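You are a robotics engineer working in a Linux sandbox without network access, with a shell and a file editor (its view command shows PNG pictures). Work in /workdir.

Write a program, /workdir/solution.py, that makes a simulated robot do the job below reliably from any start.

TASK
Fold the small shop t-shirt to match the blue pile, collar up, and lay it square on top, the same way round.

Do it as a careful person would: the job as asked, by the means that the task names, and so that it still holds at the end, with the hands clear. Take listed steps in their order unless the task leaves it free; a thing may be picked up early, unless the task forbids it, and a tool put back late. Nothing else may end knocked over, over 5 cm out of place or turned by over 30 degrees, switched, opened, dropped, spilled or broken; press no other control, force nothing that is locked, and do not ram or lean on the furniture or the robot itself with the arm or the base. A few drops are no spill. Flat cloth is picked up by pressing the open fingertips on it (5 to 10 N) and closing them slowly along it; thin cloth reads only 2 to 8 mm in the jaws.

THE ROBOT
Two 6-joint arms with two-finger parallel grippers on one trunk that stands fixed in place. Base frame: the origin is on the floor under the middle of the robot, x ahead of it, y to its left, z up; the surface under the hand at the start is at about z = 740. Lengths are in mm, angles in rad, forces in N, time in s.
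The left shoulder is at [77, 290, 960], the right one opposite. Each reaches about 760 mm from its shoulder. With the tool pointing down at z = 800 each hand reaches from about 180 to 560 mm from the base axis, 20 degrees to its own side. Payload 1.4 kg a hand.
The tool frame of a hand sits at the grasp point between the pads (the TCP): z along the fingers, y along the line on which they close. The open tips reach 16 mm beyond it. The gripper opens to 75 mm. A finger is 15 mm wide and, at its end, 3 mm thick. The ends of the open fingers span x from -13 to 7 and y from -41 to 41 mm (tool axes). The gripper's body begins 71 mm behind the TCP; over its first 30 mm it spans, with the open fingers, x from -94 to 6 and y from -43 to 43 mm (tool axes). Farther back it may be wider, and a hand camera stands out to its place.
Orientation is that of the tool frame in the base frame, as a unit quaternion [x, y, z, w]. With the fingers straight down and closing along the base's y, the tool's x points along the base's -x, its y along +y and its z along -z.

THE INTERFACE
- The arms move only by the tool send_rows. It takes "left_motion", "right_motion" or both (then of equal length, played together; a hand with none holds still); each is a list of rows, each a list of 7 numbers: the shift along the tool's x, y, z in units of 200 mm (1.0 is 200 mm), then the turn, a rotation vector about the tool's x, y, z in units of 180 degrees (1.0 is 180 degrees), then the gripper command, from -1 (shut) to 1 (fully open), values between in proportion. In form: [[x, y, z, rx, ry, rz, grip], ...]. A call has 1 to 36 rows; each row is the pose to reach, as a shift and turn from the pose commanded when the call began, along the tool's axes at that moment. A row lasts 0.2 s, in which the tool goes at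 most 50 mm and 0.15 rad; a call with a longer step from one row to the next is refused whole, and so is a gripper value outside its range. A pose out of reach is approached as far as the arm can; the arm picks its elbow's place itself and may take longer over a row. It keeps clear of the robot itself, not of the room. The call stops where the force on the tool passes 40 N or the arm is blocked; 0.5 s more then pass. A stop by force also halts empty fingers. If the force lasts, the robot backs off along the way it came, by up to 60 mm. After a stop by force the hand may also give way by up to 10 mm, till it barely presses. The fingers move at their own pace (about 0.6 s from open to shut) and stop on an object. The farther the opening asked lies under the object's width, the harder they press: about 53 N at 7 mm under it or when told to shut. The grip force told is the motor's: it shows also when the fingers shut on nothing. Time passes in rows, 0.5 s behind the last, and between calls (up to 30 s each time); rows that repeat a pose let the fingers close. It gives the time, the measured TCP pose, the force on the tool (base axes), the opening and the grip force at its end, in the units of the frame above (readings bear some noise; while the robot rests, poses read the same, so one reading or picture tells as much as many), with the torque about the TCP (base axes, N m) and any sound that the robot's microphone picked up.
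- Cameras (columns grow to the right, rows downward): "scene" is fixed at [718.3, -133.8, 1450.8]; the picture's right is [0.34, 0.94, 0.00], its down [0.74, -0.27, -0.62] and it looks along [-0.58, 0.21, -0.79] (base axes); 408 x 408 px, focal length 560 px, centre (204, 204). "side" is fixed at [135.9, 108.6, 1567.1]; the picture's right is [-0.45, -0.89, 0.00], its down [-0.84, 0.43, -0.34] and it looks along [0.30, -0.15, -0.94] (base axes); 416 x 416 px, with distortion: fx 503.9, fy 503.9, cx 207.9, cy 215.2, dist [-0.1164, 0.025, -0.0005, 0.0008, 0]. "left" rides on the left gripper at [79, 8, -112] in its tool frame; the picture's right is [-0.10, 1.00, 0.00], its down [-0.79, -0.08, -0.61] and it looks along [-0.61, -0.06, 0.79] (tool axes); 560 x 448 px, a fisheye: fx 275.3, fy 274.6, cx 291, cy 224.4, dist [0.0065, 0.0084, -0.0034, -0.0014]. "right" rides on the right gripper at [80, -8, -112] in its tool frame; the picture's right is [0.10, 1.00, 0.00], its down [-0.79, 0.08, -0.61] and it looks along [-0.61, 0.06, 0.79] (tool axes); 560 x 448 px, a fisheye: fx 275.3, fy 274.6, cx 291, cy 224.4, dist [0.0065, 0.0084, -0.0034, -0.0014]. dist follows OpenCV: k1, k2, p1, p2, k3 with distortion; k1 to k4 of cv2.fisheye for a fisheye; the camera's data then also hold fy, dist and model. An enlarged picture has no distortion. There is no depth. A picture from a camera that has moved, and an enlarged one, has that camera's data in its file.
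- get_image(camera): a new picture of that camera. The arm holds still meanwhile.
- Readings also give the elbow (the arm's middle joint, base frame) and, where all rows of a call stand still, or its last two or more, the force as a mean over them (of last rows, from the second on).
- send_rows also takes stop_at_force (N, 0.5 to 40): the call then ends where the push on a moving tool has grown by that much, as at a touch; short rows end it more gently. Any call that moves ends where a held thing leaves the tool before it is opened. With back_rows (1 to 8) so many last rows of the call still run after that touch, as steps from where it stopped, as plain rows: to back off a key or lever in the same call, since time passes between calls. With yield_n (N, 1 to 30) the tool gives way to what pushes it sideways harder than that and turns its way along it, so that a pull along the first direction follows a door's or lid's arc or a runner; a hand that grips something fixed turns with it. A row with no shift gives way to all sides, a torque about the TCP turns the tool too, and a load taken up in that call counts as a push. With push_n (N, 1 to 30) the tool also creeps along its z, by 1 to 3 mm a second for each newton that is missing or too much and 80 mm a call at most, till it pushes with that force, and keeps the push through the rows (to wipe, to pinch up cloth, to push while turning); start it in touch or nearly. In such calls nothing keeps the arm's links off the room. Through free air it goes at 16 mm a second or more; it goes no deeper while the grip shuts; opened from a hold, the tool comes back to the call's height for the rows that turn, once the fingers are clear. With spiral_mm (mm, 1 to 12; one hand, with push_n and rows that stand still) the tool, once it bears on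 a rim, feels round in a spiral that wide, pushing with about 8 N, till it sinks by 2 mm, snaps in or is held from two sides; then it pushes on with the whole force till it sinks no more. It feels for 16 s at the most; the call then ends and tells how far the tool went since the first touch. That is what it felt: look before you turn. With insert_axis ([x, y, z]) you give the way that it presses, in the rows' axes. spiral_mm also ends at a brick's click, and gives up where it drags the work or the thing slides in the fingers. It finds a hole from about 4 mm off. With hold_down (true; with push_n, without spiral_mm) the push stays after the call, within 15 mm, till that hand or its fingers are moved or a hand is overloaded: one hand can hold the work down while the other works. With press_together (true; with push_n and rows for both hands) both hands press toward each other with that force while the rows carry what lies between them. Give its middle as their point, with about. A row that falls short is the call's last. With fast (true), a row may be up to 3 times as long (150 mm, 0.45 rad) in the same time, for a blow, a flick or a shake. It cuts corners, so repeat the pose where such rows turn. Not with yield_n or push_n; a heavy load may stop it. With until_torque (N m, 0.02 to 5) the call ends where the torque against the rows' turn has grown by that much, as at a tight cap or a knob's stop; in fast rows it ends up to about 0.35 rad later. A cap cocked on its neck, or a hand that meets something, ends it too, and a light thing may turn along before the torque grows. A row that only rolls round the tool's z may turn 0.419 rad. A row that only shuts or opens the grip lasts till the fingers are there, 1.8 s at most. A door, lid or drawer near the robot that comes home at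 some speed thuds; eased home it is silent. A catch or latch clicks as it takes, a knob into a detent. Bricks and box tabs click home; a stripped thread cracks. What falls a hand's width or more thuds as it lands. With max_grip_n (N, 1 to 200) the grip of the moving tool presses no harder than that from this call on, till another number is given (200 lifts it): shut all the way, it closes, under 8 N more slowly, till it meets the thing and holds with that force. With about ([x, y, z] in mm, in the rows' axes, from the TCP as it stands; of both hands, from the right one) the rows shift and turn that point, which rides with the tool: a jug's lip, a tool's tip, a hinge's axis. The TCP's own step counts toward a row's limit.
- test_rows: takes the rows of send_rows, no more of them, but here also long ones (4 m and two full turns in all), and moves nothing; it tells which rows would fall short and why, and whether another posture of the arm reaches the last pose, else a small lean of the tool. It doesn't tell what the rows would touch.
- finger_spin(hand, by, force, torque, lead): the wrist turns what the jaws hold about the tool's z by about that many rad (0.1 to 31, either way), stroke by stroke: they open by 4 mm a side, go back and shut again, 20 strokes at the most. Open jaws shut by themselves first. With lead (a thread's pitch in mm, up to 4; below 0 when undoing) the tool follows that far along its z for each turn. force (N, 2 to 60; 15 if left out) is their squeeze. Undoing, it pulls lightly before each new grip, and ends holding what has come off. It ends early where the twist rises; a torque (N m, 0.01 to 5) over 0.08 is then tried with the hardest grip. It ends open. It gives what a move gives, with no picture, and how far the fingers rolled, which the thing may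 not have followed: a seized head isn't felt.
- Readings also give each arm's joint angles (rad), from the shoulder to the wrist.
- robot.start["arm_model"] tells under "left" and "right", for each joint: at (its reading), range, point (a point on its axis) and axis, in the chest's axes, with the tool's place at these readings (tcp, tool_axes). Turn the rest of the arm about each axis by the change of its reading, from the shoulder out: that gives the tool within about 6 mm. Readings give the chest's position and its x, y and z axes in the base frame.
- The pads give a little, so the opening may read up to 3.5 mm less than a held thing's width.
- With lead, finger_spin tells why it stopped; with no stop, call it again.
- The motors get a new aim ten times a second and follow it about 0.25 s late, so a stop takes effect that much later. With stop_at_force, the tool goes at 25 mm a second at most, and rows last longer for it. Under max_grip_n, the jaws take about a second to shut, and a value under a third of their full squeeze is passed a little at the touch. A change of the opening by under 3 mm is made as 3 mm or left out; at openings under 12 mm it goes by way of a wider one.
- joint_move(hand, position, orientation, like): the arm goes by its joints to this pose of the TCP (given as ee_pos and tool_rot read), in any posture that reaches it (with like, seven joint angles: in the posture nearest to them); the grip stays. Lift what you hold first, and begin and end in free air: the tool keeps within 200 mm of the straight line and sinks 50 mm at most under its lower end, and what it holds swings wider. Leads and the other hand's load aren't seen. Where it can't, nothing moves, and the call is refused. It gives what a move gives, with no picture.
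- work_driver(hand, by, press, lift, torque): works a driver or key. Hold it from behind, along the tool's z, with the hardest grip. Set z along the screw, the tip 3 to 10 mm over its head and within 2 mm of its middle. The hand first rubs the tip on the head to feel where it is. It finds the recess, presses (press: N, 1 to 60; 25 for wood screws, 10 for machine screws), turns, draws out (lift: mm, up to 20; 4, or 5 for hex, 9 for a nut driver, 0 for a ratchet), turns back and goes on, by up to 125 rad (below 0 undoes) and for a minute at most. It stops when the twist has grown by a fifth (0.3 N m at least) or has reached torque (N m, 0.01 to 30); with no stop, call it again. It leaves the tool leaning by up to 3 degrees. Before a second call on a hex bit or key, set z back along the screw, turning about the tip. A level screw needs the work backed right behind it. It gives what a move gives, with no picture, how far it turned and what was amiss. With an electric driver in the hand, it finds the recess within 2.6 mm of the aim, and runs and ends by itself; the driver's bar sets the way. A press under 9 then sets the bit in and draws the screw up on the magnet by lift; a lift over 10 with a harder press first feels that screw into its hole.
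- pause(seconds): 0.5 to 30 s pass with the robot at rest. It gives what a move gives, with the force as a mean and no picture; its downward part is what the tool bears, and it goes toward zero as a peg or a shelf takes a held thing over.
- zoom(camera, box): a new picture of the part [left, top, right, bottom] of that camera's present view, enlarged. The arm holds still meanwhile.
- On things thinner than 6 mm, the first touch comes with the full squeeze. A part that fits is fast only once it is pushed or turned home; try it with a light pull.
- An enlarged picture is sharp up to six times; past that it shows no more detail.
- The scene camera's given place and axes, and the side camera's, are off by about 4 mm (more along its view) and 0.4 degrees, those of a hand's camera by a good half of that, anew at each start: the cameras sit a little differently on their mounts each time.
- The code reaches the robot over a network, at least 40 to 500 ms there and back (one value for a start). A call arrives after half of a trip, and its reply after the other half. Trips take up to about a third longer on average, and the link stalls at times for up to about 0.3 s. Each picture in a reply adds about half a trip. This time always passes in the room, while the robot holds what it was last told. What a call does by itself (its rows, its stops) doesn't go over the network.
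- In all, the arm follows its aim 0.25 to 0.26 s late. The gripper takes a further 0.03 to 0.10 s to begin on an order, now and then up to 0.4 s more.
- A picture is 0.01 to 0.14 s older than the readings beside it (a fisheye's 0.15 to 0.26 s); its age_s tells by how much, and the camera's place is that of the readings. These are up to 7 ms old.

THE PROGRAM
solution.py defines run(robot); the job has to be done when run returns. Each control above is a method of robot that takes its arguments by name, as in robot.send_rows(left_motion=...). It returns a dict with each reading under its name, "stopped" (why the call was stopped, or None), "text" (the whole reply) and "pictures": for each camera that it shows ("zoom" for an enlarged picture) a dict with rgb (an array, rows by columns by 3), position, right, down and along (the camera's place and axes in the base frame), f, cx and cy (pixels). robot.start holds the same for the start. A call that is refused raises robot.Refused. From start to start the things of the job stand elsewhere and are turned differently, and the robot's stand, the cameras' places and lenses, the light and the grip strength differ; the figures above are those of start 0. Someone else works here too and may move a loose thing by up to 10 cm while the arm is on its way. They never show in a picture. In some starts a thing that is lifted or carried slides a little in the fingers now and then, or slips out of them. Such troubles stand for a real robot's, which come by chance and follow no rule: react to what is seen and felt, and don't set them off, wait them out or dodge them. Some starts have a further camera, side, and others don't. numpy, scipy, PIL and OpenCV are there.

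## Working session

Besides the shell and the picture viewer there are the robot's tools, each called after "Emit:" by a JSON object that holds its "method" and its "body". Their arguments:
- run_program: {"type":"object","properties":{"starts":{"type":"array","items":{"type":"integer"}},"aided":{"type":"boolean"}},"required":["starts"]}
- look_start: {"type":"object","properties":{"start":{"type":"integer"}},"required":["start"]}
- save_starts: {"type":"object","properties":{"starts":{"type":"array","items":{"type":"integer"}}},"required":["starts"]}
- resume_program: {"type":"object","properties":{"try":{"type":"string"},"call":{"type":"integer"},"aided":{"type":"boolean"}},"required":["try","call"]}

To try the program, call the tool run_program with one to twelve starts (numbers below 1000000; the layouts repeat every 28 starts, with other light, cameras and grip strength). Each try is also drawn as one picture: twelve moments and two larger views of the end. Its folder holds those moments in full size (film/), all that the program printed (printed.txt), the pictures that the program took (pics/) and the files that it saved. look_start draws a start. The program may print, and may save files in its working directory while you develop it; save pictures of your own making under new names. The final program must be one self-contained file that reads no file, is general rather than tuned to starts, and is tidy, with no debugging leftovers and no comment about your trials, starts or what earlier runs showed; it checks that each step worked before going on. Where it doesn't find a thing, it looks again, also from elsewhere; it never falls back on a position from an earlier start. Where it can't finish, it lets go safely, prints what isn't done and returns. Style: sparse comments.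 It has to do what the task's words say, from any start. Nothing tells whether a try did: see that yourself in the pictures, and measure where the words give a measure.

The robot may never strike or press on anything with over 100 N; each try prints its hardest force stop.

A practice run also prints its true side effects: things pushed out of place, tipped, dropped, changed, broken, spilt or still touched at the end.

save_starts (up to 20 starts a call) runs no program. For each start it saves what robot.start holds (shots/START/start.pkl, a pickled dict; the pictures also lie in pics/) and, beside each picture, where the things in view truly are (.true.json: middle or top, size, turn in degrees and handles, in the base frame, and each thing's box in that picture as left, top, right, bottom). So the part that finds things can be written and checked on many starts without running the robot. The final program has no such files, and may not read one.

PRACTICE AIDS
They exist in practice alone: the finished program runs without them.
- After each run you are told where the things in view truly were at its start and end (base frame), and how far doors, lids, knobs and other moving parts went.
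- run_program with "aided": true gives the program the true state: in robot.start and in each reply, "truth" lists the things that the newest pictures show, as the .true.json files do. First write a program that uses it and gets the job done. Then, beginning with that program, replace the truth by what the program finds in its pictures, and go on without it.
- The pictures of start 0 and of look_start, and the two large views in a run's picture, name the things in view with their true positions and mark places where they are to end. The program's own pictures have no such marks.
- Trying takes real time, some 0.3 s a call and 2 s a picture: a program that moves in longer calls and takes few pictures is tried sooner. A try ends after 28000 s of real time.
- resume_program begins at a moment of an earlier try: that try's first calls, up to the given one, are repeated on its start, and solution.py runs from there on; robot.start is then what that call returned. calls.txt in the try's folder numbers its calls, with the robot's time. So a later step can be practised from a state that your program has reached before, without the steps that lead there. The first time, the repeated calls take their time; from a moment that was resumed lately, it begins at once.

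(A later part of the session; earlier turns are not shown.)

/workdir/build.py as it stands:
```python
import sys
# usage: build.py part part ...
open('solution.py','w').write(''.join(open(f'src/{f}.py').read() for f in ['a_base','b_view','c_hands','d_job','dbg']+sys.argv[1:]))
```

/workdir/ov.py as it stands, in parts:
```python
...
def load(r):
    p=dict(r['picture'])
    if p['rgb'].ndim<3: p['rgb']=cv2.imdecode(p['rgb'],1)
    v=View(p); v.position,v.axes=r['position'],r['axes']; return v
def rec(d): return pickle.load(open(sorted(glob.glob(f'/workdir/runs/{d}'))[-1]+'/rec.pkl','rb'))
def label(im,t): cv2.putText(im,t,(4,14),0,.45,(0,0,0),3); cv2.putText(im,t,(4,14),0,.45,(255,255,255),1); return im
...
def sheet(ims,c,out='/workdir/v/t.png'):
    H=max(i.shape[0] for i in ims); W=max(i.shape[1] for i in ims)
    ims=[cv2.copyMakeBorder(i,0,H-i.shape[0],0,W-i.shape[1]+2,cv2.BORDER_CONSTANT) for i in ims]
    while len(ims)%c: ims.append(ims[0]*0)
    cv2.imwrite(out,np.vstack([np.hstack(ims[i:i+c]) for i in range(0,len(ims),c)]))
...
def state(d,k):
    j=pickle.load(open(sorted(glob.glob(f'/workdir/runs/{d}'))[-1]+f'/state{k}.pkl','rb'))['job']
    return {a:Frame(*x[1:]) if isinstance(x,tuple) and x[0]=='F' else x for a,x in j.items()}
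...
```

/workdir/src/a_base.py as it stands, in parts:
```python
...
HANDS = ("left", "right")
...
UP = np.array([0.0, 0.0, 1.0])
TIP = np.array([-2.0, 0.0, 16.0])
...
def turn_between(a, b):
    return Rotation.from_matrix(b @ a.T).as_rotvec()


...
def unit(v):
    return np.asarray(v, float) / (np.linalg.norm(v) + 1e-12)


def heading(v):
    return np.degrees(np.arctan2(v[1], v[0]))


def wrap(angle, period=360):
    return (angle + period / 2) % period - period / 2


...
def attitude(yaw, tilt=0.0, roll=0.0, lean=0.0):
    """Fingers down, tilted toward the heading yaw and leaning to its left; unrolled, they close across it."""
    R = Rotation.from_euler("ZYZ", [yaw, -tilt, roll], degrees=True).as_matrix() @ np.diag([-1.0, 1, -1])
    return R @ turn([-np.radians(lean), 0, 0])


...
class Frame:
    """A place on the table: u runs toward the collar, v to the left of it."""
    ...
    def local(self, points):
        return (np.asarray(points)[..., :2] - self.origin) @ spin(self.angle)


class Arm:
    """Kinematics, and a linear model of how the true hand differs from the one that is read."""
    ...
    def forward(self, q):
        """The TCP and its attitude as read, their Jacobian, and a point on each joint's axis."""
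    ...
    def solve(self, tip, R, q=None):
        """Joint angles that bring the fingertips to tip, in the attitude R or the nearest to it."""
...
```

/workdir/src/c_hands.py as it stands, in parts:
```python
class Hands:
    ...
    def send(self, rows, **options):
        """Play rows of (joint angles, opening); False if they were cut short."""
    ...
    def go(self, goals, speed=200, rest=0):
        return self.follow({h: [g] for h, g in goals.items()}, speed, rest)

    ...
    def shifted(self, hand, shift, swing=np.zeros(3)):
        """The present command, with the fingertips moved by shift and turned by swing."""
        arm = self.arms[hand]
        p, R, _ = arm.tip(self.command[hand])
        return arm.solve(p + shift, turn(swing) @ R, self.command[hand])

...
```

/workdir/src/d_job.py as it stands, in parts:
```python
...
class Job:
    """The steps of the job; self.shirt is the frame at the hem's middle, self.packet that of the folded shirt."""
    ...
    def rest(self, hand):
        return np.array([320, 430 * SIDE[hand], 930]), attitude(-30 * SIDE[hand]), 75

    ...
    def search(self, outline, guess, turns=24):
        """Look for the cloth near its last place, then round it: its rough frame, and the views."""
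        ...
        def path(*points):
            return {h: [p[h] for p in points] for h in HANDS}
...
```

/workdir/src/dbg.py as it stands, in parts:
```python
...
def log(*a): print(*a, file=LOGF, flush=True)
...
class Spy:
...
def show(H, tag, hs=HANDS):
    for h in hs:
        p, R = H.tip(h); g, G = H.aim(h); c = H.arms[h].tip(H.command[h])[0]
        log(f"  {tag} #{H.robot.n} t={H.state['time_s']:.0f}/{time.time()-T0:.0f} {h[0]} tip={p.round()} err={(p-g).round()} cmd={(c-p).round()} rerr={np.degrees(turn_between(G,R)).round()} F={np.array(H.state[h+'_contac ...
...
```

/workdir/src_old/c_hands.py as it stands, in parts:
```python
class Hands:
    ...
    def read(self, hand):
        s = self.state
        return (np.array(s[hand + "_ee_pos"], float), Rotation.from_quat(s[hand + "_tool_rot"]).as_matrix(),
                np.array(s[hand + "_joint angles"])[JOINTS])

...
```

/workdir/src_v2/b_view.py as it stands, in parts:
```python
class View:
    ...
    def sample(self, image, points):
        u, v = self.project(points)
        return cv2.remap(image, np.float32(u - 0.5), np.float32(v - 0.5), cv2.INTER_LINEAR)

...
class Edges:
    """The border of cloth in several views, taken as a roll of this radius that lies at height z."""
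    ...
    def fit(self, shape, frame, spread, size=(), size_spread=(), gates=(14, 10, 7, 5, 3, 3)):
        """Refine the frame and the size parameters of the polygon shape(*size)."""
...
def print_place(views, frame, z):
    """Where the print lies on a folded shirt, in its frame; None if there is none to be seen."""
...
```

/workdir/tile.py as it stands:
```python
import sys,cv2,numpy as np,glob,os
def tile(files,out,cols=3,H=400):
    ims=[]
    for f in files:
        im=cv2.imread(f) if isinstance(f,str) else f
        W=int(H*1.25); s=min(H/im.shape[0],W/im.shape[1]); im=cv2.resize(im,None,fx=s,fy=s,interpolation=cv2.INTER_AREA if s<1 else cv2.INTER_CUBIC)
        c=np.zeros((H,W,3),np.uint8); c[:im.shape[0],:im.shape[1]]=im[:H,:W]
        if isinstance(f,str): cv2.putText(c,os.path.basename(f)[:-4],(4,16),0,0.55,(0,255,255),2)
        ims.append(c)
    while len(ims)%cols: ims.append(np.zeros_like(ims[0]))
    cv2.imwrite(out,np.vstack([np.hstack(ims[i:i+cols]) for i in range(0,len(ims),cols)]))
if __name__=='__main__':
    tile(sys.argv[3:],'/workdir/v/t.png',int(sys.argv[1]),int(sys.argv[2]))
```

```bash
cd /workdir; grep -h -B3 -A6 '>>' runs/038_start421/log.txt | cut -c1-330 | head -40; grep -c '>>' runs/03[78]_*/log.txt | tr '\n' ' '; grep FINAL runs/037_*/log.txt | cut -c1-190; python3 - <<'E'
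import pickle,glob,numpy as np
for d in sorted(glob.glob('/workdir/runs/03[5678]_*')):
    try: R=pickle.load(open(d+'/rec.pkl','rb'))
    except Exception as e: continue
    P=[(r['tag'],tuple(r['truth']['pile1']['centre'][:2]),r['truth']['pile1']['yaw']) for r in R if 'pile1' in r['truth']]
    ch=[P[0]]+[b for a,b in zip(P,P[1:]) if np.hypot(*(np.subtract(a[1],b[1])))>3] if P else []
    if len(ch)>1: print(d[-12:],ch)
E
```

```text
   true (374,-9)@179.7 size 227x210 neck [125.  -0.] hem [ 90.  28.  90. -39.] z 753 top 778
  press  #136 t=218/887 l tip=[416.  67. 746.] err=[  4.  -3. -22.] cmd=[ -4.   3. -22.] rerr=[-1. -1.  0.] F=[-2. -0.  6.] w=0.0
  press  #136 t=218/887 r tip=[317. -83. 750.] err=[  4.   4. -18.] cmd=[ -7.   0. -10.] rerr=[ 1. -1.  0.] F=[-0. -2.  8.] w=0.0
  >> 141 ["left hand out of reach, approached as far as the arm can: row 3 (row 3: the arm would meet the robot's body; short by 4.0 mm and 0.035 rad)"]
  slide [(array([319.,  74.]), array([12.,  8.])), (array([424., -91.]), array([-3., -8.]))]
  search (366,-12)@233.2 0.85
  packet pic49 (365,-12)@234.1 [230.1 222.5]
   true (380,-10)@-124.2 size 222x206 neck [119.  -4.] hem [ 90.  20.  80. -48.] z 752 top 779
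  press the fingers did not come to rest on the cloth #158 t=250/1074 l tip=[382.  68. 742.] err=[-29.  10. -26.] cmd=[ 55. -14.  -1.] rerr=[1. 6. 1.] F=[ 3.  1. 16.] w=0.0
  press the fingers did not come to rest on the cloth #158 t=250/1074 r tip=[323. -80. 741.] err=[  4.   1. -27.] cmd=[-14.   4.  -9.] rerr=[ 2. -1.  1.] F=[-6. -9. 26.] w=0.0
runs/037_start392/log.txt:0 runs/037_start393/log.txt:1 runs/037_start394/log.txt:0 runs/037_start395/log.txt:0 runs/037_start397/log.txt:0 runs/037_start399/log.txt:0 runs/037_start400/log.txt:0 runs/037_start406/log.txt:0 runs/037_start407/log.txt:0 runs/037_start410/log.txt:0 runs/037_start411/log.txt:0 runs/037_start414/log.txt:0 runs/038_start420/log.txt:0 runs/038_start421/log.txt:1 runs/038_start422/log.txt:1 runs/038_start423/log.txt:0 runs/038_start425/log.txt:0 runs/038_start427/log.txt:0 runs/038_start428/log.txt:0 runs/038_start434/log.txt:1 runs/038_start435/log.txt:0 runs/038_start438/log.txt:1 runs/038_start439/log.txt:0 runs/038_start442/log.txt:0 runs/037_start392/log.txt:   FINAL pile (320,-362)@23.0 off [-17. -27.] turn -3 u -126..91 v -134..78 true (315,-393)@20.1 size 208x202 neck [106. -17.] hem [ 97.  25.  85. -32.] z 794 top 8
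runs/037_start393/log.txt:   FINAL pile (424,-450)@20.0 off [  5. -38.] turn -11 u -111..135 v -157..81 true (442,-484)@8.8 size 213x199 neck [106.  15.] hem [103.  40.  94. -49.] z 790 top 
runs/037_start394/log.txt:   FINAL pile (336,-332)@26.0 off [ -3. -25.] turn -89 u -91..88 v -139..89 true (344,-355)@-63.2 size 226x176 neck [39. 20.] hem [-47.  77.  21.  46.] z 798 top 84
runs/037_start395/log.txt:   FINAL pile (462,-398)@-24.0 off [-12. -12.] turn 7 u -127..100 v -133..104 true (446,-404)@-17.1 size 208x213 neck [105. -31.] hem [106.  39.  86. -44.] z 793 to
runs/037_start397/log.txt:   FINAL pile (370,-360)@9.0 off [ -0. -12.] turn -4 u -121..104 v -122..94 true (372,-372)@5.4 size 193x207 neck [103.  13.] hem [ 94.  38.  80. -47.] z 794 top 82
runs/037_start399/log.txt:   FINAL pile (554,-400)@8.0 off [-22.   2.] turn -3 u -125..91 v -119..118 true (532,-401)@5.2 size 203x227 neck [108. -28.] hem [113.  60. 114. -54.] z 793 top 82
runs/037_start400/log.txt:   FINAL pile (442,-534)@2.0 off [ -2. -22.] turn -10 u -127..115 v -145..92 true (440,-556)@-7.6 size 205x207 neck [108.   0.] hem [ 96.  28.  95. -25.] z 794 top 
runs/037_start406/log.txt:   FINAL pile (423,-468)@29.0 off [11. 58.] turn -36 u -49..71 v -133..267 true (404,-412)@-6.7 size 86x354 neck [ 64. -38.] hem [-63. 152. -10. 124.] z 785 top 820
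runs/037_start407/log.txt:   FINAL pile (413,-408)@-23.0 off [1. 3.] turn -5 u -99..113 v -134..125 true (415,-406)@-28.0 size 191x242 neck [111. -20.] hem [107.  69.  49. -85.] z 792 top 81
runs/037_start410/log.txt:   FINAL pile (316,-448)@13.0 off [ -3. -34.] turn -4 u -109..108 v -146..76 true (321,-482)@9.0 size 194x210 neck [95. -2.] hem [ 92.  31.  90. -29.] z 793 top 822
runs/037_start411/log.txt:   FINAL pile (534,-435)@-18.0 off [ -1. -26.] turn -1 u -122..99 v -137..83 true (525,-460)@-18.5 size 178x217 neck [ 86. -30.] hem [ 92.  43.  83. -51.] z 795 top
runs/037_start414/log.txt:   FINAL pile (314,-455)@-19.0 off [ -2. -24.] turn -95 u -113..111 v -140..78 true (304,-477)@-114.5 size 196x206 neck [32. 28.] hem [-37.  93.   6.  86.] z 794 to
037_start407 [('0', (416.0, -400.0), -114.0), ('10', (413.0, -408.0), -113.0)]
038_start442 [('0', (314.0, -455.0), -109.0), ('10', (312.0, -458.0), -110.0)]
```

```bash
cd /workdir; grep -n 'left_motion' runs/038_start421/calls.txt | head -3 | cut -c1-300; head -5 runs/038_start421/calls.txt | cut -c1-300; cat runs/038_start438/log.txt | sed -n 78,102p | cut -c1-220; python3 - <<'E'
import pickle
L=pickle.load(open('/workdir/layouts.pkl','rb'))
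for k in range(28): print(k,{a:(round(float(x)) if not hasattr(x,'__len__') else [round(float(y)) for y in x]) for a,x in L[k].items()})
E
```

```text
1 0.1 s get_image
2 0.4 s get_image
3 2.4 s send_rows
4 2.5 s get_image
5 2.8 s get_image
  search (366,42)@219.3 0.86
  packet pic53 (364,41)@222.6 [236.7 220.1]
   true (372,32)@-134.8 size 224x204 neck [116.   2.] hem [ 76.  23.  74. -38.] z 753 top 781
  press  #167 t=282/1065 l tip=[410. 121. 746.] err=[  5.  -3. -22.] cmd=[ -3.   2. -20.] rerr=[-1. -1.  0.] F=[-2.  2.  8.] w=0.0
  press  #167 t=282/1065 r tip=[323. -40. 744.] err=[  0.   2. -24.] cmd=[ -3.  -3. -13.] rerr=[ 1. -1.  0.] F=[-0. -2.  7.] w=0.0
  slide [(array([334., 108.]), array([-3., -2.])), (array([420., -67.]), array([-2., -2.]))]
  search (372,18)@279.0 0.85
  packet pic57 (373,19)@275.2 [246.4 216.6]
   true (383,18)@-83.0 size 225x204 neck [123.   2.] hem [ 81.  24.  76. -37.] z 753 top 781
  press  #186 t=314/1205 l tip=[414. 112. 750.] err=[  3.  -2. -18.] cmd=[ -3.   2. -19.] rerr=[-1. -0.  0.] F=[-1.  2.  7.] w=0.0
  press  #186 t=314/1205 r tip=[336. -74. 744.] err=[  1.   2. -24.] cmd=[ -3.  -3. -14.] rerr=[ 1. -0.  0.] F=[-3. -2.  9.] w=0.0
  slide [(array([350., 100.]), array([-1., -3.])), (array([430., -99.]), array([ 2., -2.]))]
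  search (378,0)@299.4 0.85
  packet pic61 (378,2)@299.6 [240.3 206.8]
   true (396,5)@-55.1 size 229x171 neck [115. -14.] hem [ 71.   2.  53. -58.] z 753 top 783
-- 9 call 198 t=331/1295 pics 61 shirt (45,57)@0.0 packet (378,2)@299.6 pile (310,-450)@11.4
== 10 lay it on the pile
  agree 0.90
  refit pic62 (0, np.float64(-103.39871008064749)) [288. -50.] -> [-12.   -3.6] -5.6 []
  settle #203 t=345/1307 r tip=[288. -37. 764.] err=[-0. -1. -1.] cmd=[ 1. -1. -3.] rerr=[ 0. -0. -1.] F=[ 1. -1.  2.] w=48.1
  >> 204 ["right hand out of reach, approached as far as the arm can: row 2 (row 2: the arm would meet the robot's body; short by 5.0 mm and 0.0 rad)"]
  press the fingers did not come to rest on the cloth #204 t=346/1312 r tip=[290. -35. 760.] err=[0. 0. 0.] cmd=[0. 0. 0.] rerr=[0. 0. 0.] F=[ 2. -0.  2.] w=48.1
  CLEAR
  search (378,0)@298.0 0.86
  packet pic66 (376,1)@298.0 [239.4 209.7]
0 {'hem': [228, -8], 'A': 9, 'pile': [320, -361], 'P': 23}
1 {'hem': [246, -10], 'A': -3, 'pile': [424, -450], 'P': 20}
2 {'hem': [252, -12], 'A': 22, 'pile': [336, -332], 'P': 26}
3 {'hem': [295, 164], 'A': -2, 'pile': [462, -398], 'P': -24}Traceback (most recent call last):
  File "<stdin>", line 3, in <module>
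KeyError: 4
```

```bash
cd /workdir; python3 st.py 038 packet; cp v/t.png v/t1.png; python3 st.py 038 strip
```

```text
423 FileNotFoundError(2, 'No such file or directory')
435 FileNotFoundError(2, 'No such file or directory')
423 FileNotFoundError(2, 'No such file or directory')
435 FileNotFoundError(2, 'No such file or directory')
```

View /workdir/v/t1.png

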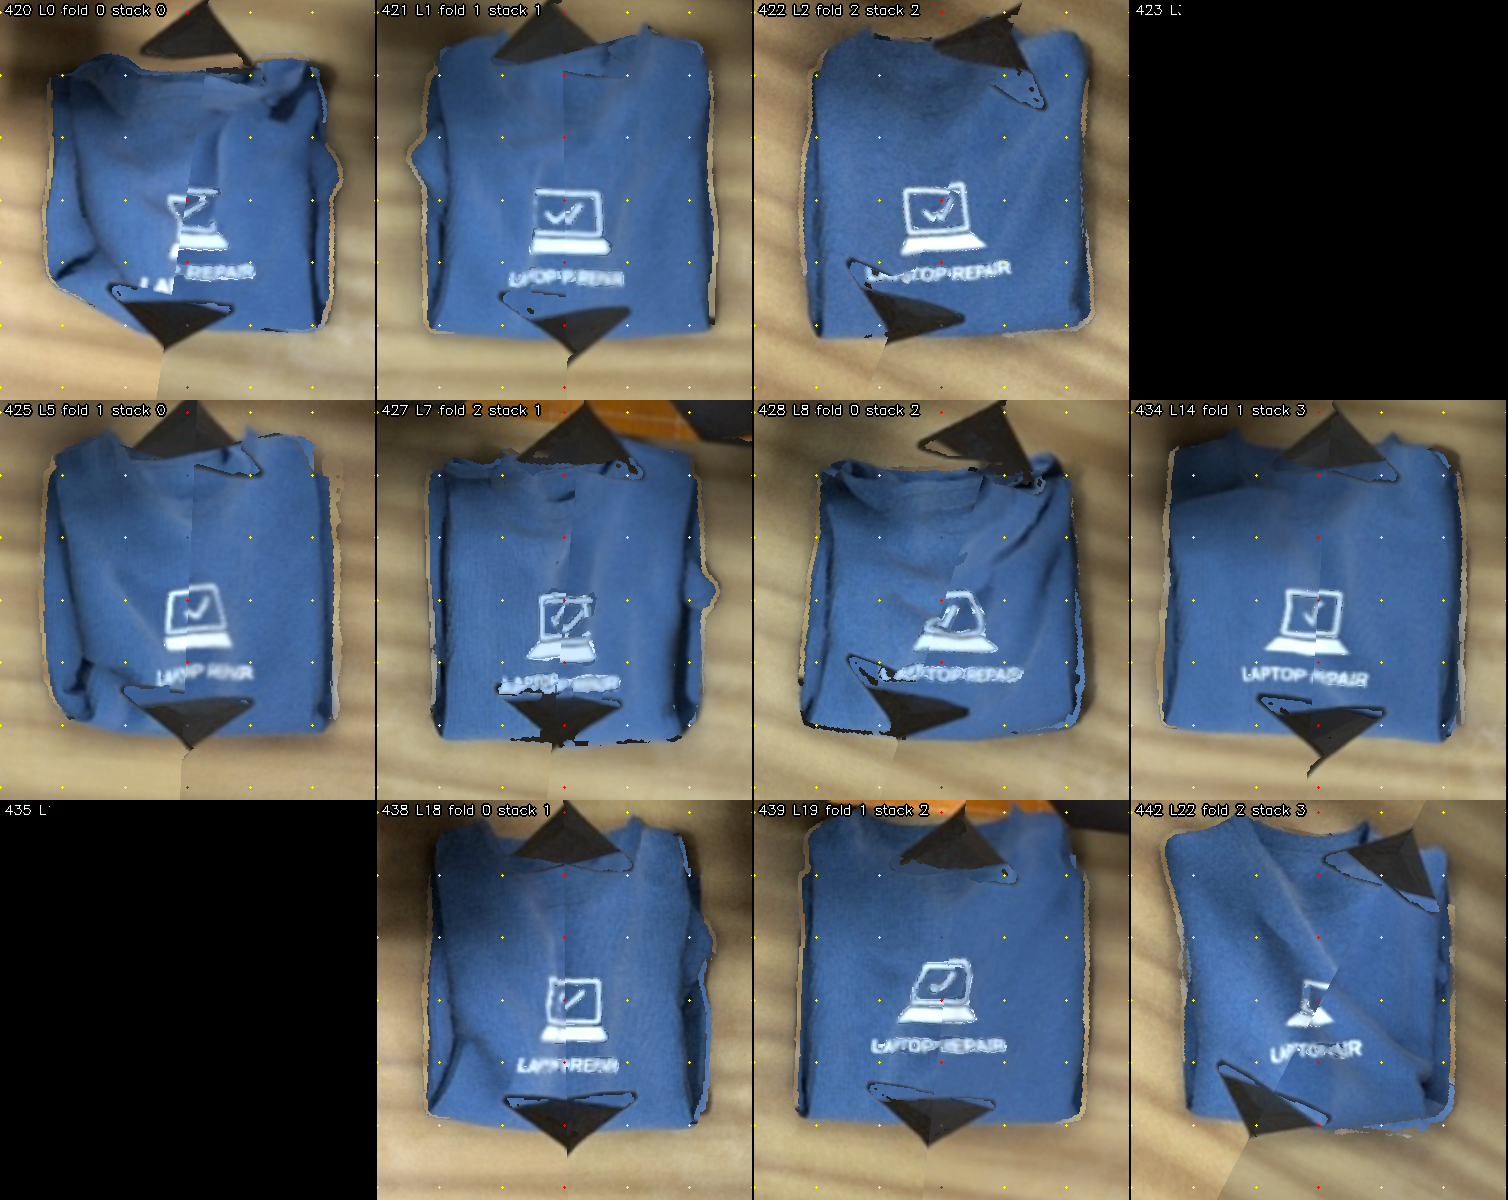

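View /workdir/v/t.png

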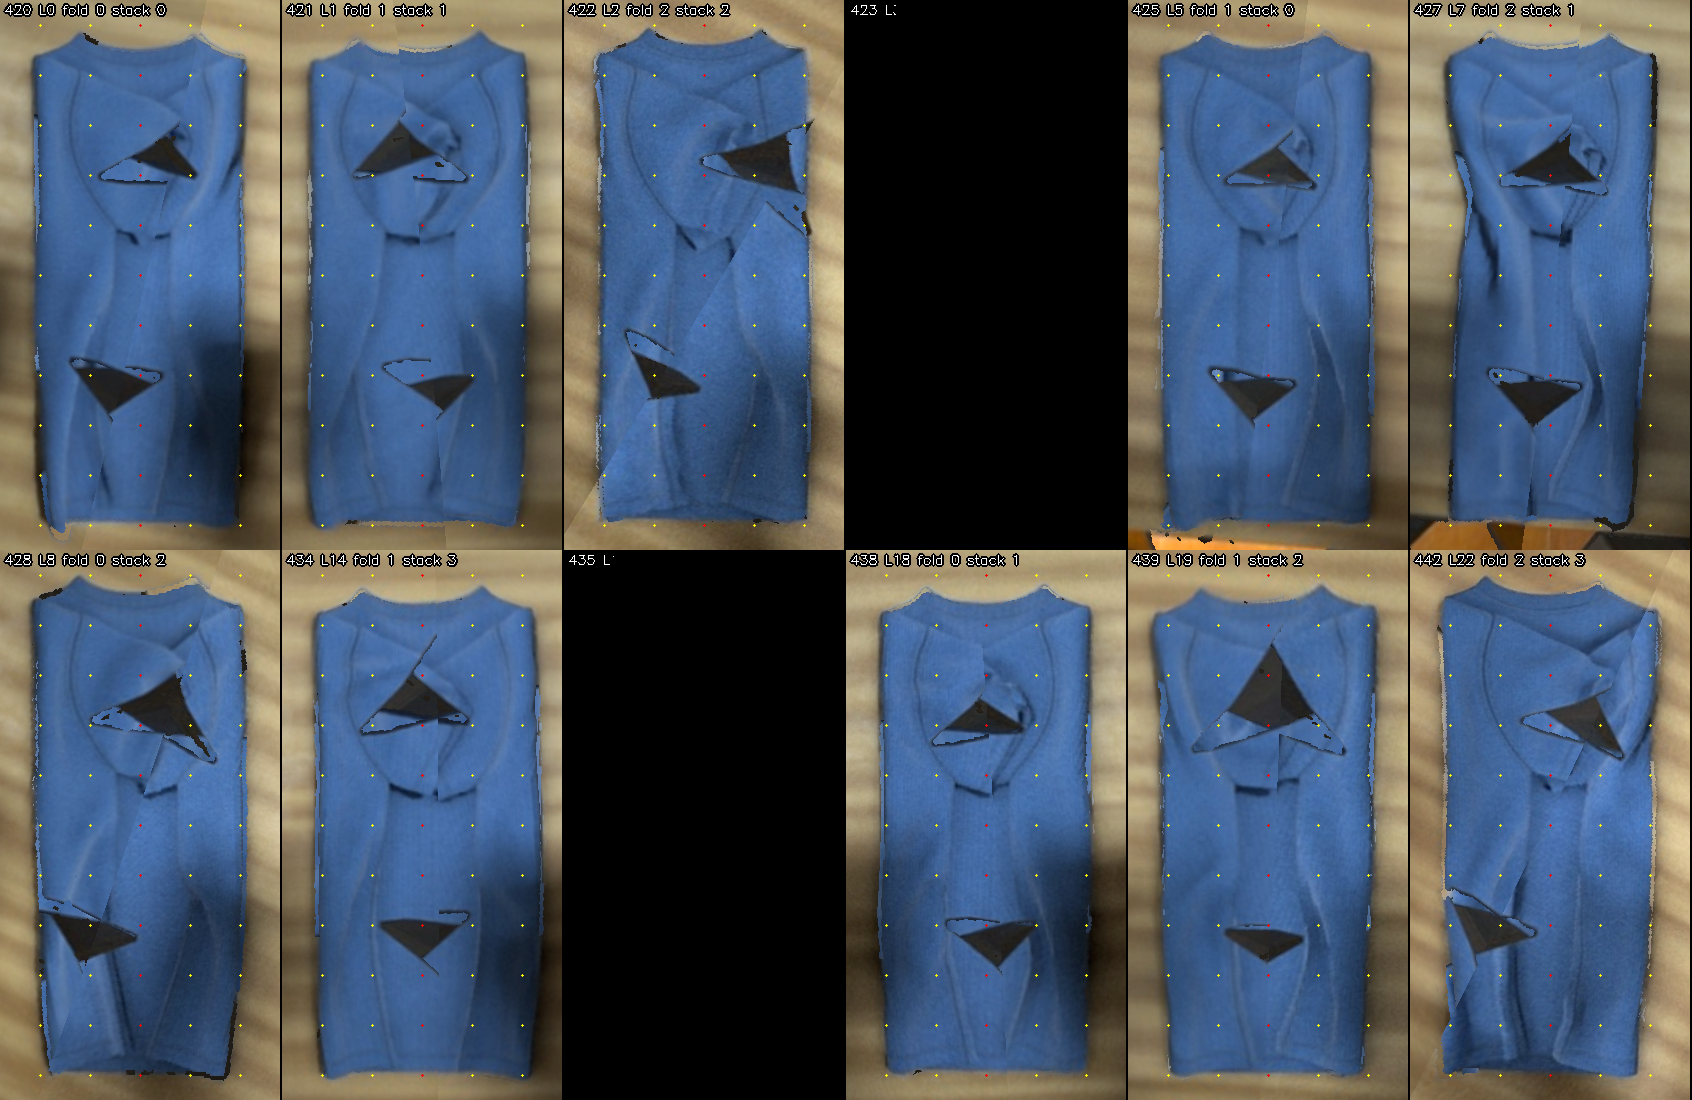

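```bash
cd /workdir; cp -r src src_v3; cat > src/e19.py <<'E'

def run(robot):
    J = Job(Spy(robot)); H = J.hands
    def probe(hand, poses):
        a = H.arms[hand]; P, R = a.forward(H.command[hand])[:2]; rows = []
        for tip, Q in poses:
            p = tip - Q @ TIP
            rows.append(np.r_[R.T @ (p - P) / 200, R.T @ turn_between(R, Q) / np.pi, 0].tolist())
        return robot.test_rows(**{hand + "_motion": rows})["text"]
    import re
    H.go({"left": (np.array([400, 100, 800.]), attitude(0)), "right": J.rest("right")})
    xs = np.arange(350, 200, -10)
    def first(t):
        m = re.search(r"rows? (\d+)", t); return (xs[int(m.group(1)) - 1], "body" in t) if m else t[:60]
    for y in (60, 130):
        for yaw in (-35, 0, 35):
            log("left", y, yaw, [first(probe("left", [(np.array([x, y, 745.]), attitude(yaw, tilt, lean=-15)) for x in xs])) for tilt in (5, -5, -15)])
    H.go({"right": (np.array([400, -60, 800.]), attitude(0)), "left": J.rest("left")})
    for y in (-60, 10):
        for yaw in (-60, -45, -30, 0):
            log("right", y, yaw, [first(probe("right", [(np.array([x, y, 750.]), attitude(yaw, tilt, lean=lean)) for x in xs])) for lean, tilt in ((30, 0), (40, 0), (40, -10))])
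    log(probe("right", [(np.array([x, -60, 750.]), attitude(-45, 0, lean=30)) for x in xs]))
    H.go({"left": (np.array([400, 74, 790.]), attitude(30, 5, lean=-15)), "right": (np.array([420, -300, 850.]), attitude(0))}, rest=2)
    show(H, "before")
    rows = {"left": [(H.shifted("left", np.array([-x, 0, 0.])), 30) for x in (20, 40, 60, 80, 100, 120, 140, 160, 180)],
            "right": [(H.shifted("right", np.array([0, 0, x * .5])), 30) for x in (20, 40, 60, 80, 100, 120, 140, 160, 180)]}
    H.send(rows); show(H, "after")
    H.send({h: [(H.command[h], 30)] * 5 for h in HANDS}); show(H, "held")
    H.send({h: [(H.shifted(h, np.array([x, 0, 0.])), 30) for x in (25, 50, 75, 100, 100, 100)] for h in HANDS}); show(H, "out 100")
    for h in HANDS:
        P, R = H.arms[h].forward(H.command[h])[:2]
        H.state = H.robot.joint_move(hand=h, position=P.tolist(), orientation=Rotation.from_matrix(R).as_quat().tolist(), like=np.insert(H.command[h], 2, 0).tolist())
    show(H, "sync")
    H.send({h: [(H.shifted(h, np.array([0, 0, x])), 30) for x in (20, 40, 40, 40)] for h in HANDS}); show(H, "up 40")
E
python3 build.py e19
```

```text
(no output)
```

Emit:
{"method": "run_program", "body": {"starts": [0], "aided": true}}

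```text
start 0: the program crashed; ended at 22 s after 49 calls; force stops 0; side effects: none; picture: runs/039_start0/film.png
truly, at the start (base frame, mm): small shop t-shirt middle [484.0, 31.0, 742.0], its own corners (two of the hem, then the upper outer ends) [[255.0, -188.0, 742.0], [200.0, 172.0, 743.0], [568.0, 322.0, 743.0], [651.0, -221.0, 743.0]], the middle of its top edge [705.0, 65.0, 742.0], 100% lying open; folded blue t-shirt middle [320.0, -361.0, 771.0], turned -67.0 degrees; folded blue t-shirt middle [327.0, -352.0, 750.0], turned -69.0 degrees
truly, at the end (base frame, mm): small shop t-shirt middle [484.0, 31.0, 742.0], its own corners (two of the hem, then the upper outer ends) [[255.0, -188.0, 742.0], [200.0, 172.0, 743.0], [568.0, 322.0, 743.0], [651.0, -221.0, 743.0]], the middle of its top edge [705.0, 65.0, 742.0], 100% lying open; folded blue t-shirt middle [320.0, -361.0, 771.0], turned -67.0 degrees; folded blue t-shirt middle [327.0, -352.0, 750.0], turned -69.0 degrees
Traceback (most recent call last):
  File "solution.py", line 1074, in run
    H.send({h: [(H.shifted(h, np.array([x, 0, 0.])), 30) for x in (25, 50, 75, 100, 100, 100)] for h in HANDS}); show(H, "out 100")
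    ~~~~~~^^^^^^^^^^^^^^^^^^^^^^^^^^^^^^^^^^^^^^^^^^^^^^^^^^^^^^^^^^^^^^^^^^^^^^^^^^^^^^^^^^^^^^^^^^^^^^^^^^^^^
  File "solution.py", line 484, in send
    self.state = self.robot.send_rows(**motions, **options)
                 ~~~~~~~~~~~~~~~~~~~~^^^^^^^^^^^^^^^^^^^^^^
  File "solution.py", line 970, in call
    o = getattr(s.r, name)(**k); s.n += 1
Refused: row 3 steps farther than a row can; nothing moved
```

```bash
cd /workdir; grep -v '>>.*row.*row.*row.*row' runs/039_*/log.txt | sed 's/np.int64//g' | grep -v '>> .*would' | cut -c1-260; grep '>>' runs/039_*/log.txt | tail -4 | cut -c1-500
```

```text
left 60 -35 [((220), True), 'every row is in reach', 'every row is in reach']
left 60 0 [((260), True), 'every row is in reach', 'every row is in reach']
left 60 35 [((270), True), 'every row is in reach', 'every row is in reach']
left 130 -35 [((220), True), 'every row is in reach', 'every row is in reach']
left 130 0 [((260), True), 'every row is in reach', 'every row is in reach']
left 130 35 [((270), True), 'every row is in reach', 'every row is in reach']
right -60 -60 [((280), True), ((300), True), ((290), True)]
right -60 -45 [((290), True), ((300), True), ((290), True)]
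right -60 -30 [((280), True), ((300), True), ((280), True)]
right -60 0 [((250), True), ((260), True), ((240), True)]
right 10 -60 [((280), True), ((300), True), ((290), True)]
right 10 -45 [((290), True), ((300), True), ((290), True)]
right 10 -30 [((280), True), ((300), True), ((280), True)]
right 10 0 [((250), True), ((260), True), ((240), True)]
right hand would fall short: row 7, 8, 9, 10, 11, 12, 13, 14, 15 (row 7: the arm would meet the robot's body; short by 5.0 mm and 0.0 rad; no clear posture reaches the last pose from here; it does with the tool turned by [-0.035, 0.489, 0.192] rad about the ba
  before #3 t=18/14 l tip=[396.  81. 790.] err=[-4.  7. -0.] cmd=[ 4. -7.  0.] rerr=[ 1.  0. -0.] F=[-4.  2.  1.] w=75.1
  before #3 t=18/14 r tip=[ 415. -299.  840.] err=[ -5.   1. -10.] cmd=[ 5. -1. 10.] rerr=[-0.  2. -0.] F=[ 1.  1. -2.] w=75.1
  after #4 t=20/16 l tip=[220.  75. 789.] err=[-180.    1.   -1.] cmd=[ 0. -1.  1.] rerr=[ 1.  1. -1.] F=[ 2. -2. -1.] w=30.0
  after #4 t=20/16 r tip=[ 420. -299.  928.] err=[ 0.  1. 78.] cmd=[-0. -1. 12.] rerr=[-0.  1. -0.] F=[-0.  1. -2.] w=30.0
  held #5 t=22/16 l tip=[221.  74. 789.] err=[-179.   -0.   -1.] cmd=[-1.  0.  1.] rerr=[ 0.  1. -0.] F=[ 3. -2. -2.] w=30.0
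  held #5 t=22/16 r tip=[ 417. -299.  929.] err=[-3.  1. 79.] cmd=[ 3. -1. 11.] rerr=[-0.  2. -0.] F=[-0.  0. -2.] w=30.0
```

```bash
cd /workdir; cat > /tmp/t.py <<'E'
import pickle
exec(open('/workdir/src/a_base.py').read())
np.set_printoptions(precision=2,suppress=True)
s=pickle.load(open('/workdir/shots/0/start.pkl','rb'))
for h,p,R in (('left',np.array([220,74,790.]),attitude(30,5,lean=-15)),('right',np.array([420,-300,940.]),attitude(0))):
    a=Arm(h,s); q=a.solve(p,R); print(np.degrees(a.low),np.degrees(a.high))
    for x in (0,25,50,75,100):
        p0,R0,_=a.tip(q); q1=a.solve(p0+[x,0,0],R0,q); print(h,x,np.degrees(q1),a.forward(q1)[0],turn_between(R0,a.tip(q1)[1]))
E
python3 /tmp/t.py; grep '>>' runs/039_*/log.txt | tail -3 | cut -c1-400
```

```text
[-144.56  -84.56   40.11  -84.56    5.44 -114.56] [169.56 114.56 171.56  84.56 174.56 114.56]
left 0 [ 47.15   4.51 145.74  14.02  91.39  76.3 ] [215.04  75.92 805.22] [0. 0. 0.]
left 25 [ 42.99   7.96 141.74  14.51  90.26  72.29] [240.04  75.92 805.22] [-0. -0.  0.]
left 50 [ 39.38  11.5  137.31  15.42  89.28  68.81] [265.04  75.92 805.22] [-0. -0.  0.]
left 75 [ 36.25  15.08 132.51  16.69  88.43  65.8 ] [290.04  75.92 805.22] [-0. -0.  0.]
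left 100 [ 33.53  18.72 127.35  18.3   87.69  63.18] [315.04  75.92 805.22] [-0. -0.  0.]
[-144.56  -84.56   40.11  -84.56    5.44 -114.56] [169.56 114.56 171.56  84.56 174.56 114.56]
right 0 [ 0.   29.47 72.85 77.68 90.01  0.01] [ 418. -300.  956.] [0. 0. 0.]
right 25 [ 0.   36.16 62.36 81.46 90.01  0.01] [ 442.99 -300.    956.  ] [ 0. -0.  0.]
right 50 [ 0.   42.33 51.88 84.56 90.01  0.  ] [ 467.64 -300.    955.94] [ 0.   -0.02  0.  ]
right 75 [ -4.58  47.43  40.11  84.56  76.19 -10.62] [ 507.5  -303.94  968.06] [ 0.22 -0.17  0.12]
right 100 [ -7.74  50.03  40.11  84.56  65.92 -20.2 ] [ 510.94 -306.78  954.24] [ 0.39 -0.19  0.23]
```

```bash
cd /workdir; cat > src/e19.py <<'E'

def run(robot):
    J = Job(Spy(robot)); H = J.hands
    H.go({"right": (np.array([380, -60, 770.]), attitude(-45, lean=40)), "left": (np.array([320, 300, 800.]), attitude(0))}, rest=2)
    show(H, "before")
    rows = {"right": [(H.shifted("right", np.array([-x, 0, 0.])), 30) for x in (20, 40, 60, 80, 100, 120, 140, 160, 180)],
            "left": [(H.shifted("left", np.array([0, 0, x * .5])), 30) for x in (20, 40, 60, 80, 100, 120, 140, 160, 180)]}
    H.send(rows); show(H, "after")
    H.send({h: [(H.command[h], 30)] * 5 for h in HANDS}); show(H, "held")
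    H.send({h: [(H.shifted(h, np.array([x, 0, 0.])), 30) for x in (25, 50, 75, 100, 100, 100)] for h in HANDS}); show(H, "out 100")
    for h in HANDS:
        P, R = H.arms[h].forward(H.command[h])[:2]
        H.state = H.robot.joint_move(hand=h, position=P.tolist(), orientation=Rotation.from_matrix(R).as_quat().tolist(), like=np.insert(H.command[h], 2, 0).tolist())
    show(H, "sync")
    H.send({h: [(H.shifted(h, np.array([0, 0, x])), 30) for x in (20, 40, 40, 40)] for h in HANDS}); show(H, "up 40")
E
python3 build.py e19
```

```text
(no output)
```

Emit:
{"method": "run_program", "body": {"starts": [0], "aided": true}}

```text
start 0: the program ran to its end; ended at 13 s after 7 calls; force stops 0; side effects: none; picture: runs/040_start0/film.png
truly, at the start (base frame, mm): small shop t-shirt middle [484.0, 31.0, 742.0], its own corners (two of the hem, then the upper outer ends) [[255.0, -188.0, 742.0], [200.0, 172.0, 743.0], [568.0, 322.0, 743.0], [651.0, -221.0, 743.0]], the middle of its top edge [705.0, 65.0, 742.0], 100% lying open; folded blue t-shirt middle [320.0, -361.0, 771.0], turned -67.0 degrees; folded blue t-shirt middle [327.0, -352.0, 750.0], turned -69.0 degrees
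truly, at the end (base frame, mm): small shop t-shirt middle [484.0, 31.0, 742.0], its own corners (two of the hem, then the upper outer ends) [[255.0, -188.0, 742.0], [200.0, 172.0, 743.0], [568.0, 322.0, 743.0], [651.0, -221.0, 743.0]], the middle of its top edge [705.0, 65.0, 742.0], 100% lying open; folded blue t-shirt middle [327.0, -352.0, 750.0], turned -69.0 degrees; folded blue t-shirt middle [320.0, -361.0, 771.0], turned -67.0 degrees
```

```bash
cd /workdir; cat runs/040_*/log.txt | cut -c1-400
```

```text
  before #1 t=5/2 l tip=[325. 299. 805.] err=[ 5. -1.  5.] cmd=[-5.  1. -5.] rerr=[-0. -1.  1.] F=[-0. -1.  2.] w=75.1
  before #1 t=5/2 r tip=[383. -58. 776.] err=[3. 2. 6.] cmd=[-3. -2. -6.] rerr=[-0. -1.  0.] F=[1. 0. 2.] w=75.1
  >> 2 ["right hand out of reach, approached as far as the arm can: row 5 (row 5: the arm would meet the robot's body; short by 21.0 mm and 0.0 rad)"]
  after #2 t=6/3 l tip=[318. 299. 841.] err=[0. 0. 0.] cmd=[0. 0. 0.] rerr=[0. 0. 0.] F=[ 0. -0. -2.] w=30.0
  after #2 t=6/3 r tip=[323. -68. 776.] err=[0. 0. 0.] cmd=[0. 0. 0.] rerr=[0. 0. 0.] F=[ 8. -5. -1.] w=30.0
  held #3 t=8/4 l tip=[314. 299. 842.] err=[-4. -1.  1.] cmd=[ 4.  1. -1.] rerr=[ 0.  1. -0.] F=[-0. -0. -2.] w=30.0
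  held #3 t=8/4 r tip=[324. -68. 776.] err=[ 0. -1. -0.] cmd=[-0.  1.  0.] rerr=[-0. -0. -0.] F=[ 9. -4. -2.] w=30.0
  out 100 #4 t=10/5 l tip=[418. 298. 853.] err=[101.  -1.  13.] cmd=[ -1.   1. -13.] rerr=[-0. -1.  0.] F=[-6. -0. -1.] w=30.0
  out 100 #4 t=10/5 r tip=[402. -55. 770.] err=[78. 12. -6.] cmd=[ 22. -12.   6.] rerr=[1. 2. 2.] F=[-3. -1.  0.] w=30.0
  sync #6 t=12/5 l tip=[419. 298. 848.] err=[101.  -1.   7.] cmd=[-1.  1. -7.] rerr=[-0. -1.  0.] F=[-2.  0.  2.] w=30.0
  sync #6 t=12/5 r tip=[416. -65. 773.] err=[93.  2. -3.] cmd=[ 7. -2.  3.] rerr=[1. 1. 0.] F=[-2. -0.  0.] w=30.0
  up 40 #7 t=13/6 l tip=[414. 299. 871.] err=[96. -0. 30.] cmd=[ 4.  0. 10.] rerr=[0. 1. 0.] F=[-1. -1. -2.] w=30.0
  up 40 #7 t=13/6 r tip=[419. -67. 809.] err=[96.  1. 33.] cmd=[ 4. -1.  7.] rerr=[0. 1. 0.] F=[-1.  1. -2.] w=30.0
```

```bash
cd /workdir; cat > t2.py <<'E'
from ov import *
def tm(t):
    c=np.array(t["corners"])[:,:2]; neck=np.array(t["neck"][:2]); mid=c.mean(0)
    return c,mid
FOLDED=(226,204)
for d in sorted(glob.glob('runs/03[78]_*')):
    R=pickle.load(open(d+'/rec.pkl','rb')); V=[load(r) for r in R if r['tag']=='11']
    if not V: continue
    tr=R[-1]['truth']; p=tr['pile1']; P=Frame(p['centre'],p['yaw']+90); c,mid=tm(tr['shirt'])
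    e=np.roll(c,-1,0)-c; ang=np.mean([wrap(heading(x)-P.angle,90) for x in e])
    est=state(os.path.basename(d),8)['pile']
    s=f"{d[-12:]} pile est {P.local(est.origin).round()} {est.angle-P.angle:.1f} | true {P.local(mid).round()} {ang:.0f} |"
    for z,ls in ((783,.2),(783,.5)):
        F,size=Edges(V,z,8,ls).fit(rectangle,est,20,(236,212),(10,10))
        s+=f" {P.local(F.origin).round()} {F.angle-P.angle:.0f} {size.round()} |"
    m=print_place(V,P,805); m0=print_place([load(r) for r in R if r['tag']=='8'],P,779)
    print(s, 'print',None if m is None else m.round(), m0.round())
E
python3 t2.py
```

```text
037_start392 pile est [-7. -0.] -2.1 | true [-17. -27.] -3 | [-19. -21.] -3 [223. 217.] | [-25. -20.] -1 [231. 217.] | print [-25. -13.] [-60.   6.]
037_start393 pile est [-16.  -6.] -3.3 | true [  5. -38.] -11 | [-12. -31.] -10 [233. 214.] | [-14. -31.] -9 [236. 214.] | print [-48. -34.] [-51.   2.]
037_start394 pile est [-8. -1.] -3.1 | true [ -3. -25.] 0 | [-20. -19.] -1 [225. 218.] | [-26. -18.] -1 [233. 216.] | print [-18. -32.] [-52.   7.]
037_start395 pile est [-5. -7.] -0.2 | true [-12. -12.] 6 | [-11. -14.] 4 [227. 219.] | [-14. -11.] 3 [228. 215.] | print [-46.  -4.] [-46.  23.]
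037_start397 pile est [-10.  -1.] -2.3 | true [ -0. -12.] -6 | [-14. -11.] 2 [229. 221.] | [-18. -10.] 1 [234. 220.] | print [-31.  -6.] [-51.   9.]
037_start399 pile est [-21.  -4.] -2.9 | true [-22.   2.] -3 | [-31.  -1.] -2 [224. 218.] | [-38.  -1.] -1 [234. 218.] | print [-38.   4.] [-23.   9.]
037_start400 pile est [-11.  -0.] -1.9 | true [ -2. -22.] -10 | [-16. -17.] -5 [235. 217.] | [-16. -16.] -5 [235. 215.] | print [-32.  -9.] [-55.  10.]
037_start406 pile est [-6. -1.] -2.6 | true [11. 58.] -21 | [-17.   8.] -10 [222. 213.] | [-28.  16.] -4 [233. 211.] | print [-18.  -2.] [-60.   7.]
037_start407 pile est [-5. -4.] -1.1 | true [1. 3.] -5 | [-0. -1.] -3 [227. 215.] | [-6.  1.] -5 [229. 215.] | print [-26.   5.] [-53.  15.]
037_start410 pile est [-9. -2.] -2.8 | true [ -3. -34.] -5 | [-10. -29.] -4 [227. 222.] | [-12. -26.] -2 [228. 218.] | print [-30. -20.] [-50.  10.]
037_start411 pile est [-12.  -4.] -1.5 | true [ -1. -26.] 2 | [-27. -19.] -1 [234. 214.] | [-27. -18.] -1 [234. 213.] | print [-26.  -1.] [-44.  19.]
037_start414 pile est [-6. -4.] -3.1 | true [ -2. -24.] -6 | [ -7. -27.] -6 [216. 215.] | [ -6. -27.] -7 [221. 215.] | print [-25. -24.] [-57.   5.]
038_start420 pile est [-5. -4.] -1.6 | true [-28.   6.] -5 | [-17.   1.] -1 [227. 219.] | [-22.  -0.] -2 [232. 222.] | print [-19.  -7.] [-57.  11.]
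038_start425 pile est [-12.  -2.] -1.8 | true [-15.  -2.] 2 | [-24. -11.] 1 [232. 219.] | [-26. -10.] 1 [234. 219.] | print [-15.  -2.] [-43.  11.]
038_start427 pile est [-14.  -4.] -2.6 | true [-7. -0.] -7 | [-15.  -7.] -8 [236. 221.] | [-16.  -8.] -7 [236. 222.] | print [-30.  -0.] [-51.   6.]
038_start428 pile est [-8. -0.] -2.3 | true [ -2. -23.] -11 | [ -1. -18.] -8 [231. 223.] | [ -6. -14.] -15 [237. 216.] | print [-33. -19.] [-60.   8.]
038_start438 pile est [-6. -0.] -1.6 | true [-19.  24.] -4 | [-12.   9.] -3 [237. 220.] | [-12.  13.] -2 [236. 216.] | print [-16.  23.] [-58.  14.]
038_start439 pile est [-12.  -4.] -1.2 | true [21.  7.] -2 | [-6. -0.] -1 [237. 226.] | [-4.  5.] -3 [237. 222.] | print [-31.   7.] [-47.  15.]
038_start442 pile est [-6. -3.] -2.0 | true [-5. 13.] -5 | [-7. -8.] -5 [235. 223.] | [-10.  -5.] -6 [236. 221.] | print [-43.  -7.] [-54.   7.]
```

```bash
cd /workdir; python3 - <<'E'
from ov import *
ims=[]
for n in (420,425,427,428,439,442):
    R=rec(f'038_start{n}'); V=[r for r in R if r['tag']=='11']; p=R[-1]['truth']['pile1']; c=np.array([*p['centre'][:2],790.])
    for r in (V[0],V[1]):
        v=load(r); z=unit(c-v.position); x=unit(np.cross(z,UP)); y=np.cross(z,x); d=np.linalg.norm(c-v.position)
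        U,W=np.meshgrid(np.linspace(-190,190,390),np.linspace(-140,160,308))
        im=v.sample(v.picture['rgb'],c+U[...,None]*x+W[...,None]*y)[:,:,::-1].copy()
        ims.append(label(np.uint8(np.clip(im*(125/np.median(im[...,0])),0,255)),str(n)))
sheet(ims,4)
E
```

```text
(no output)
```

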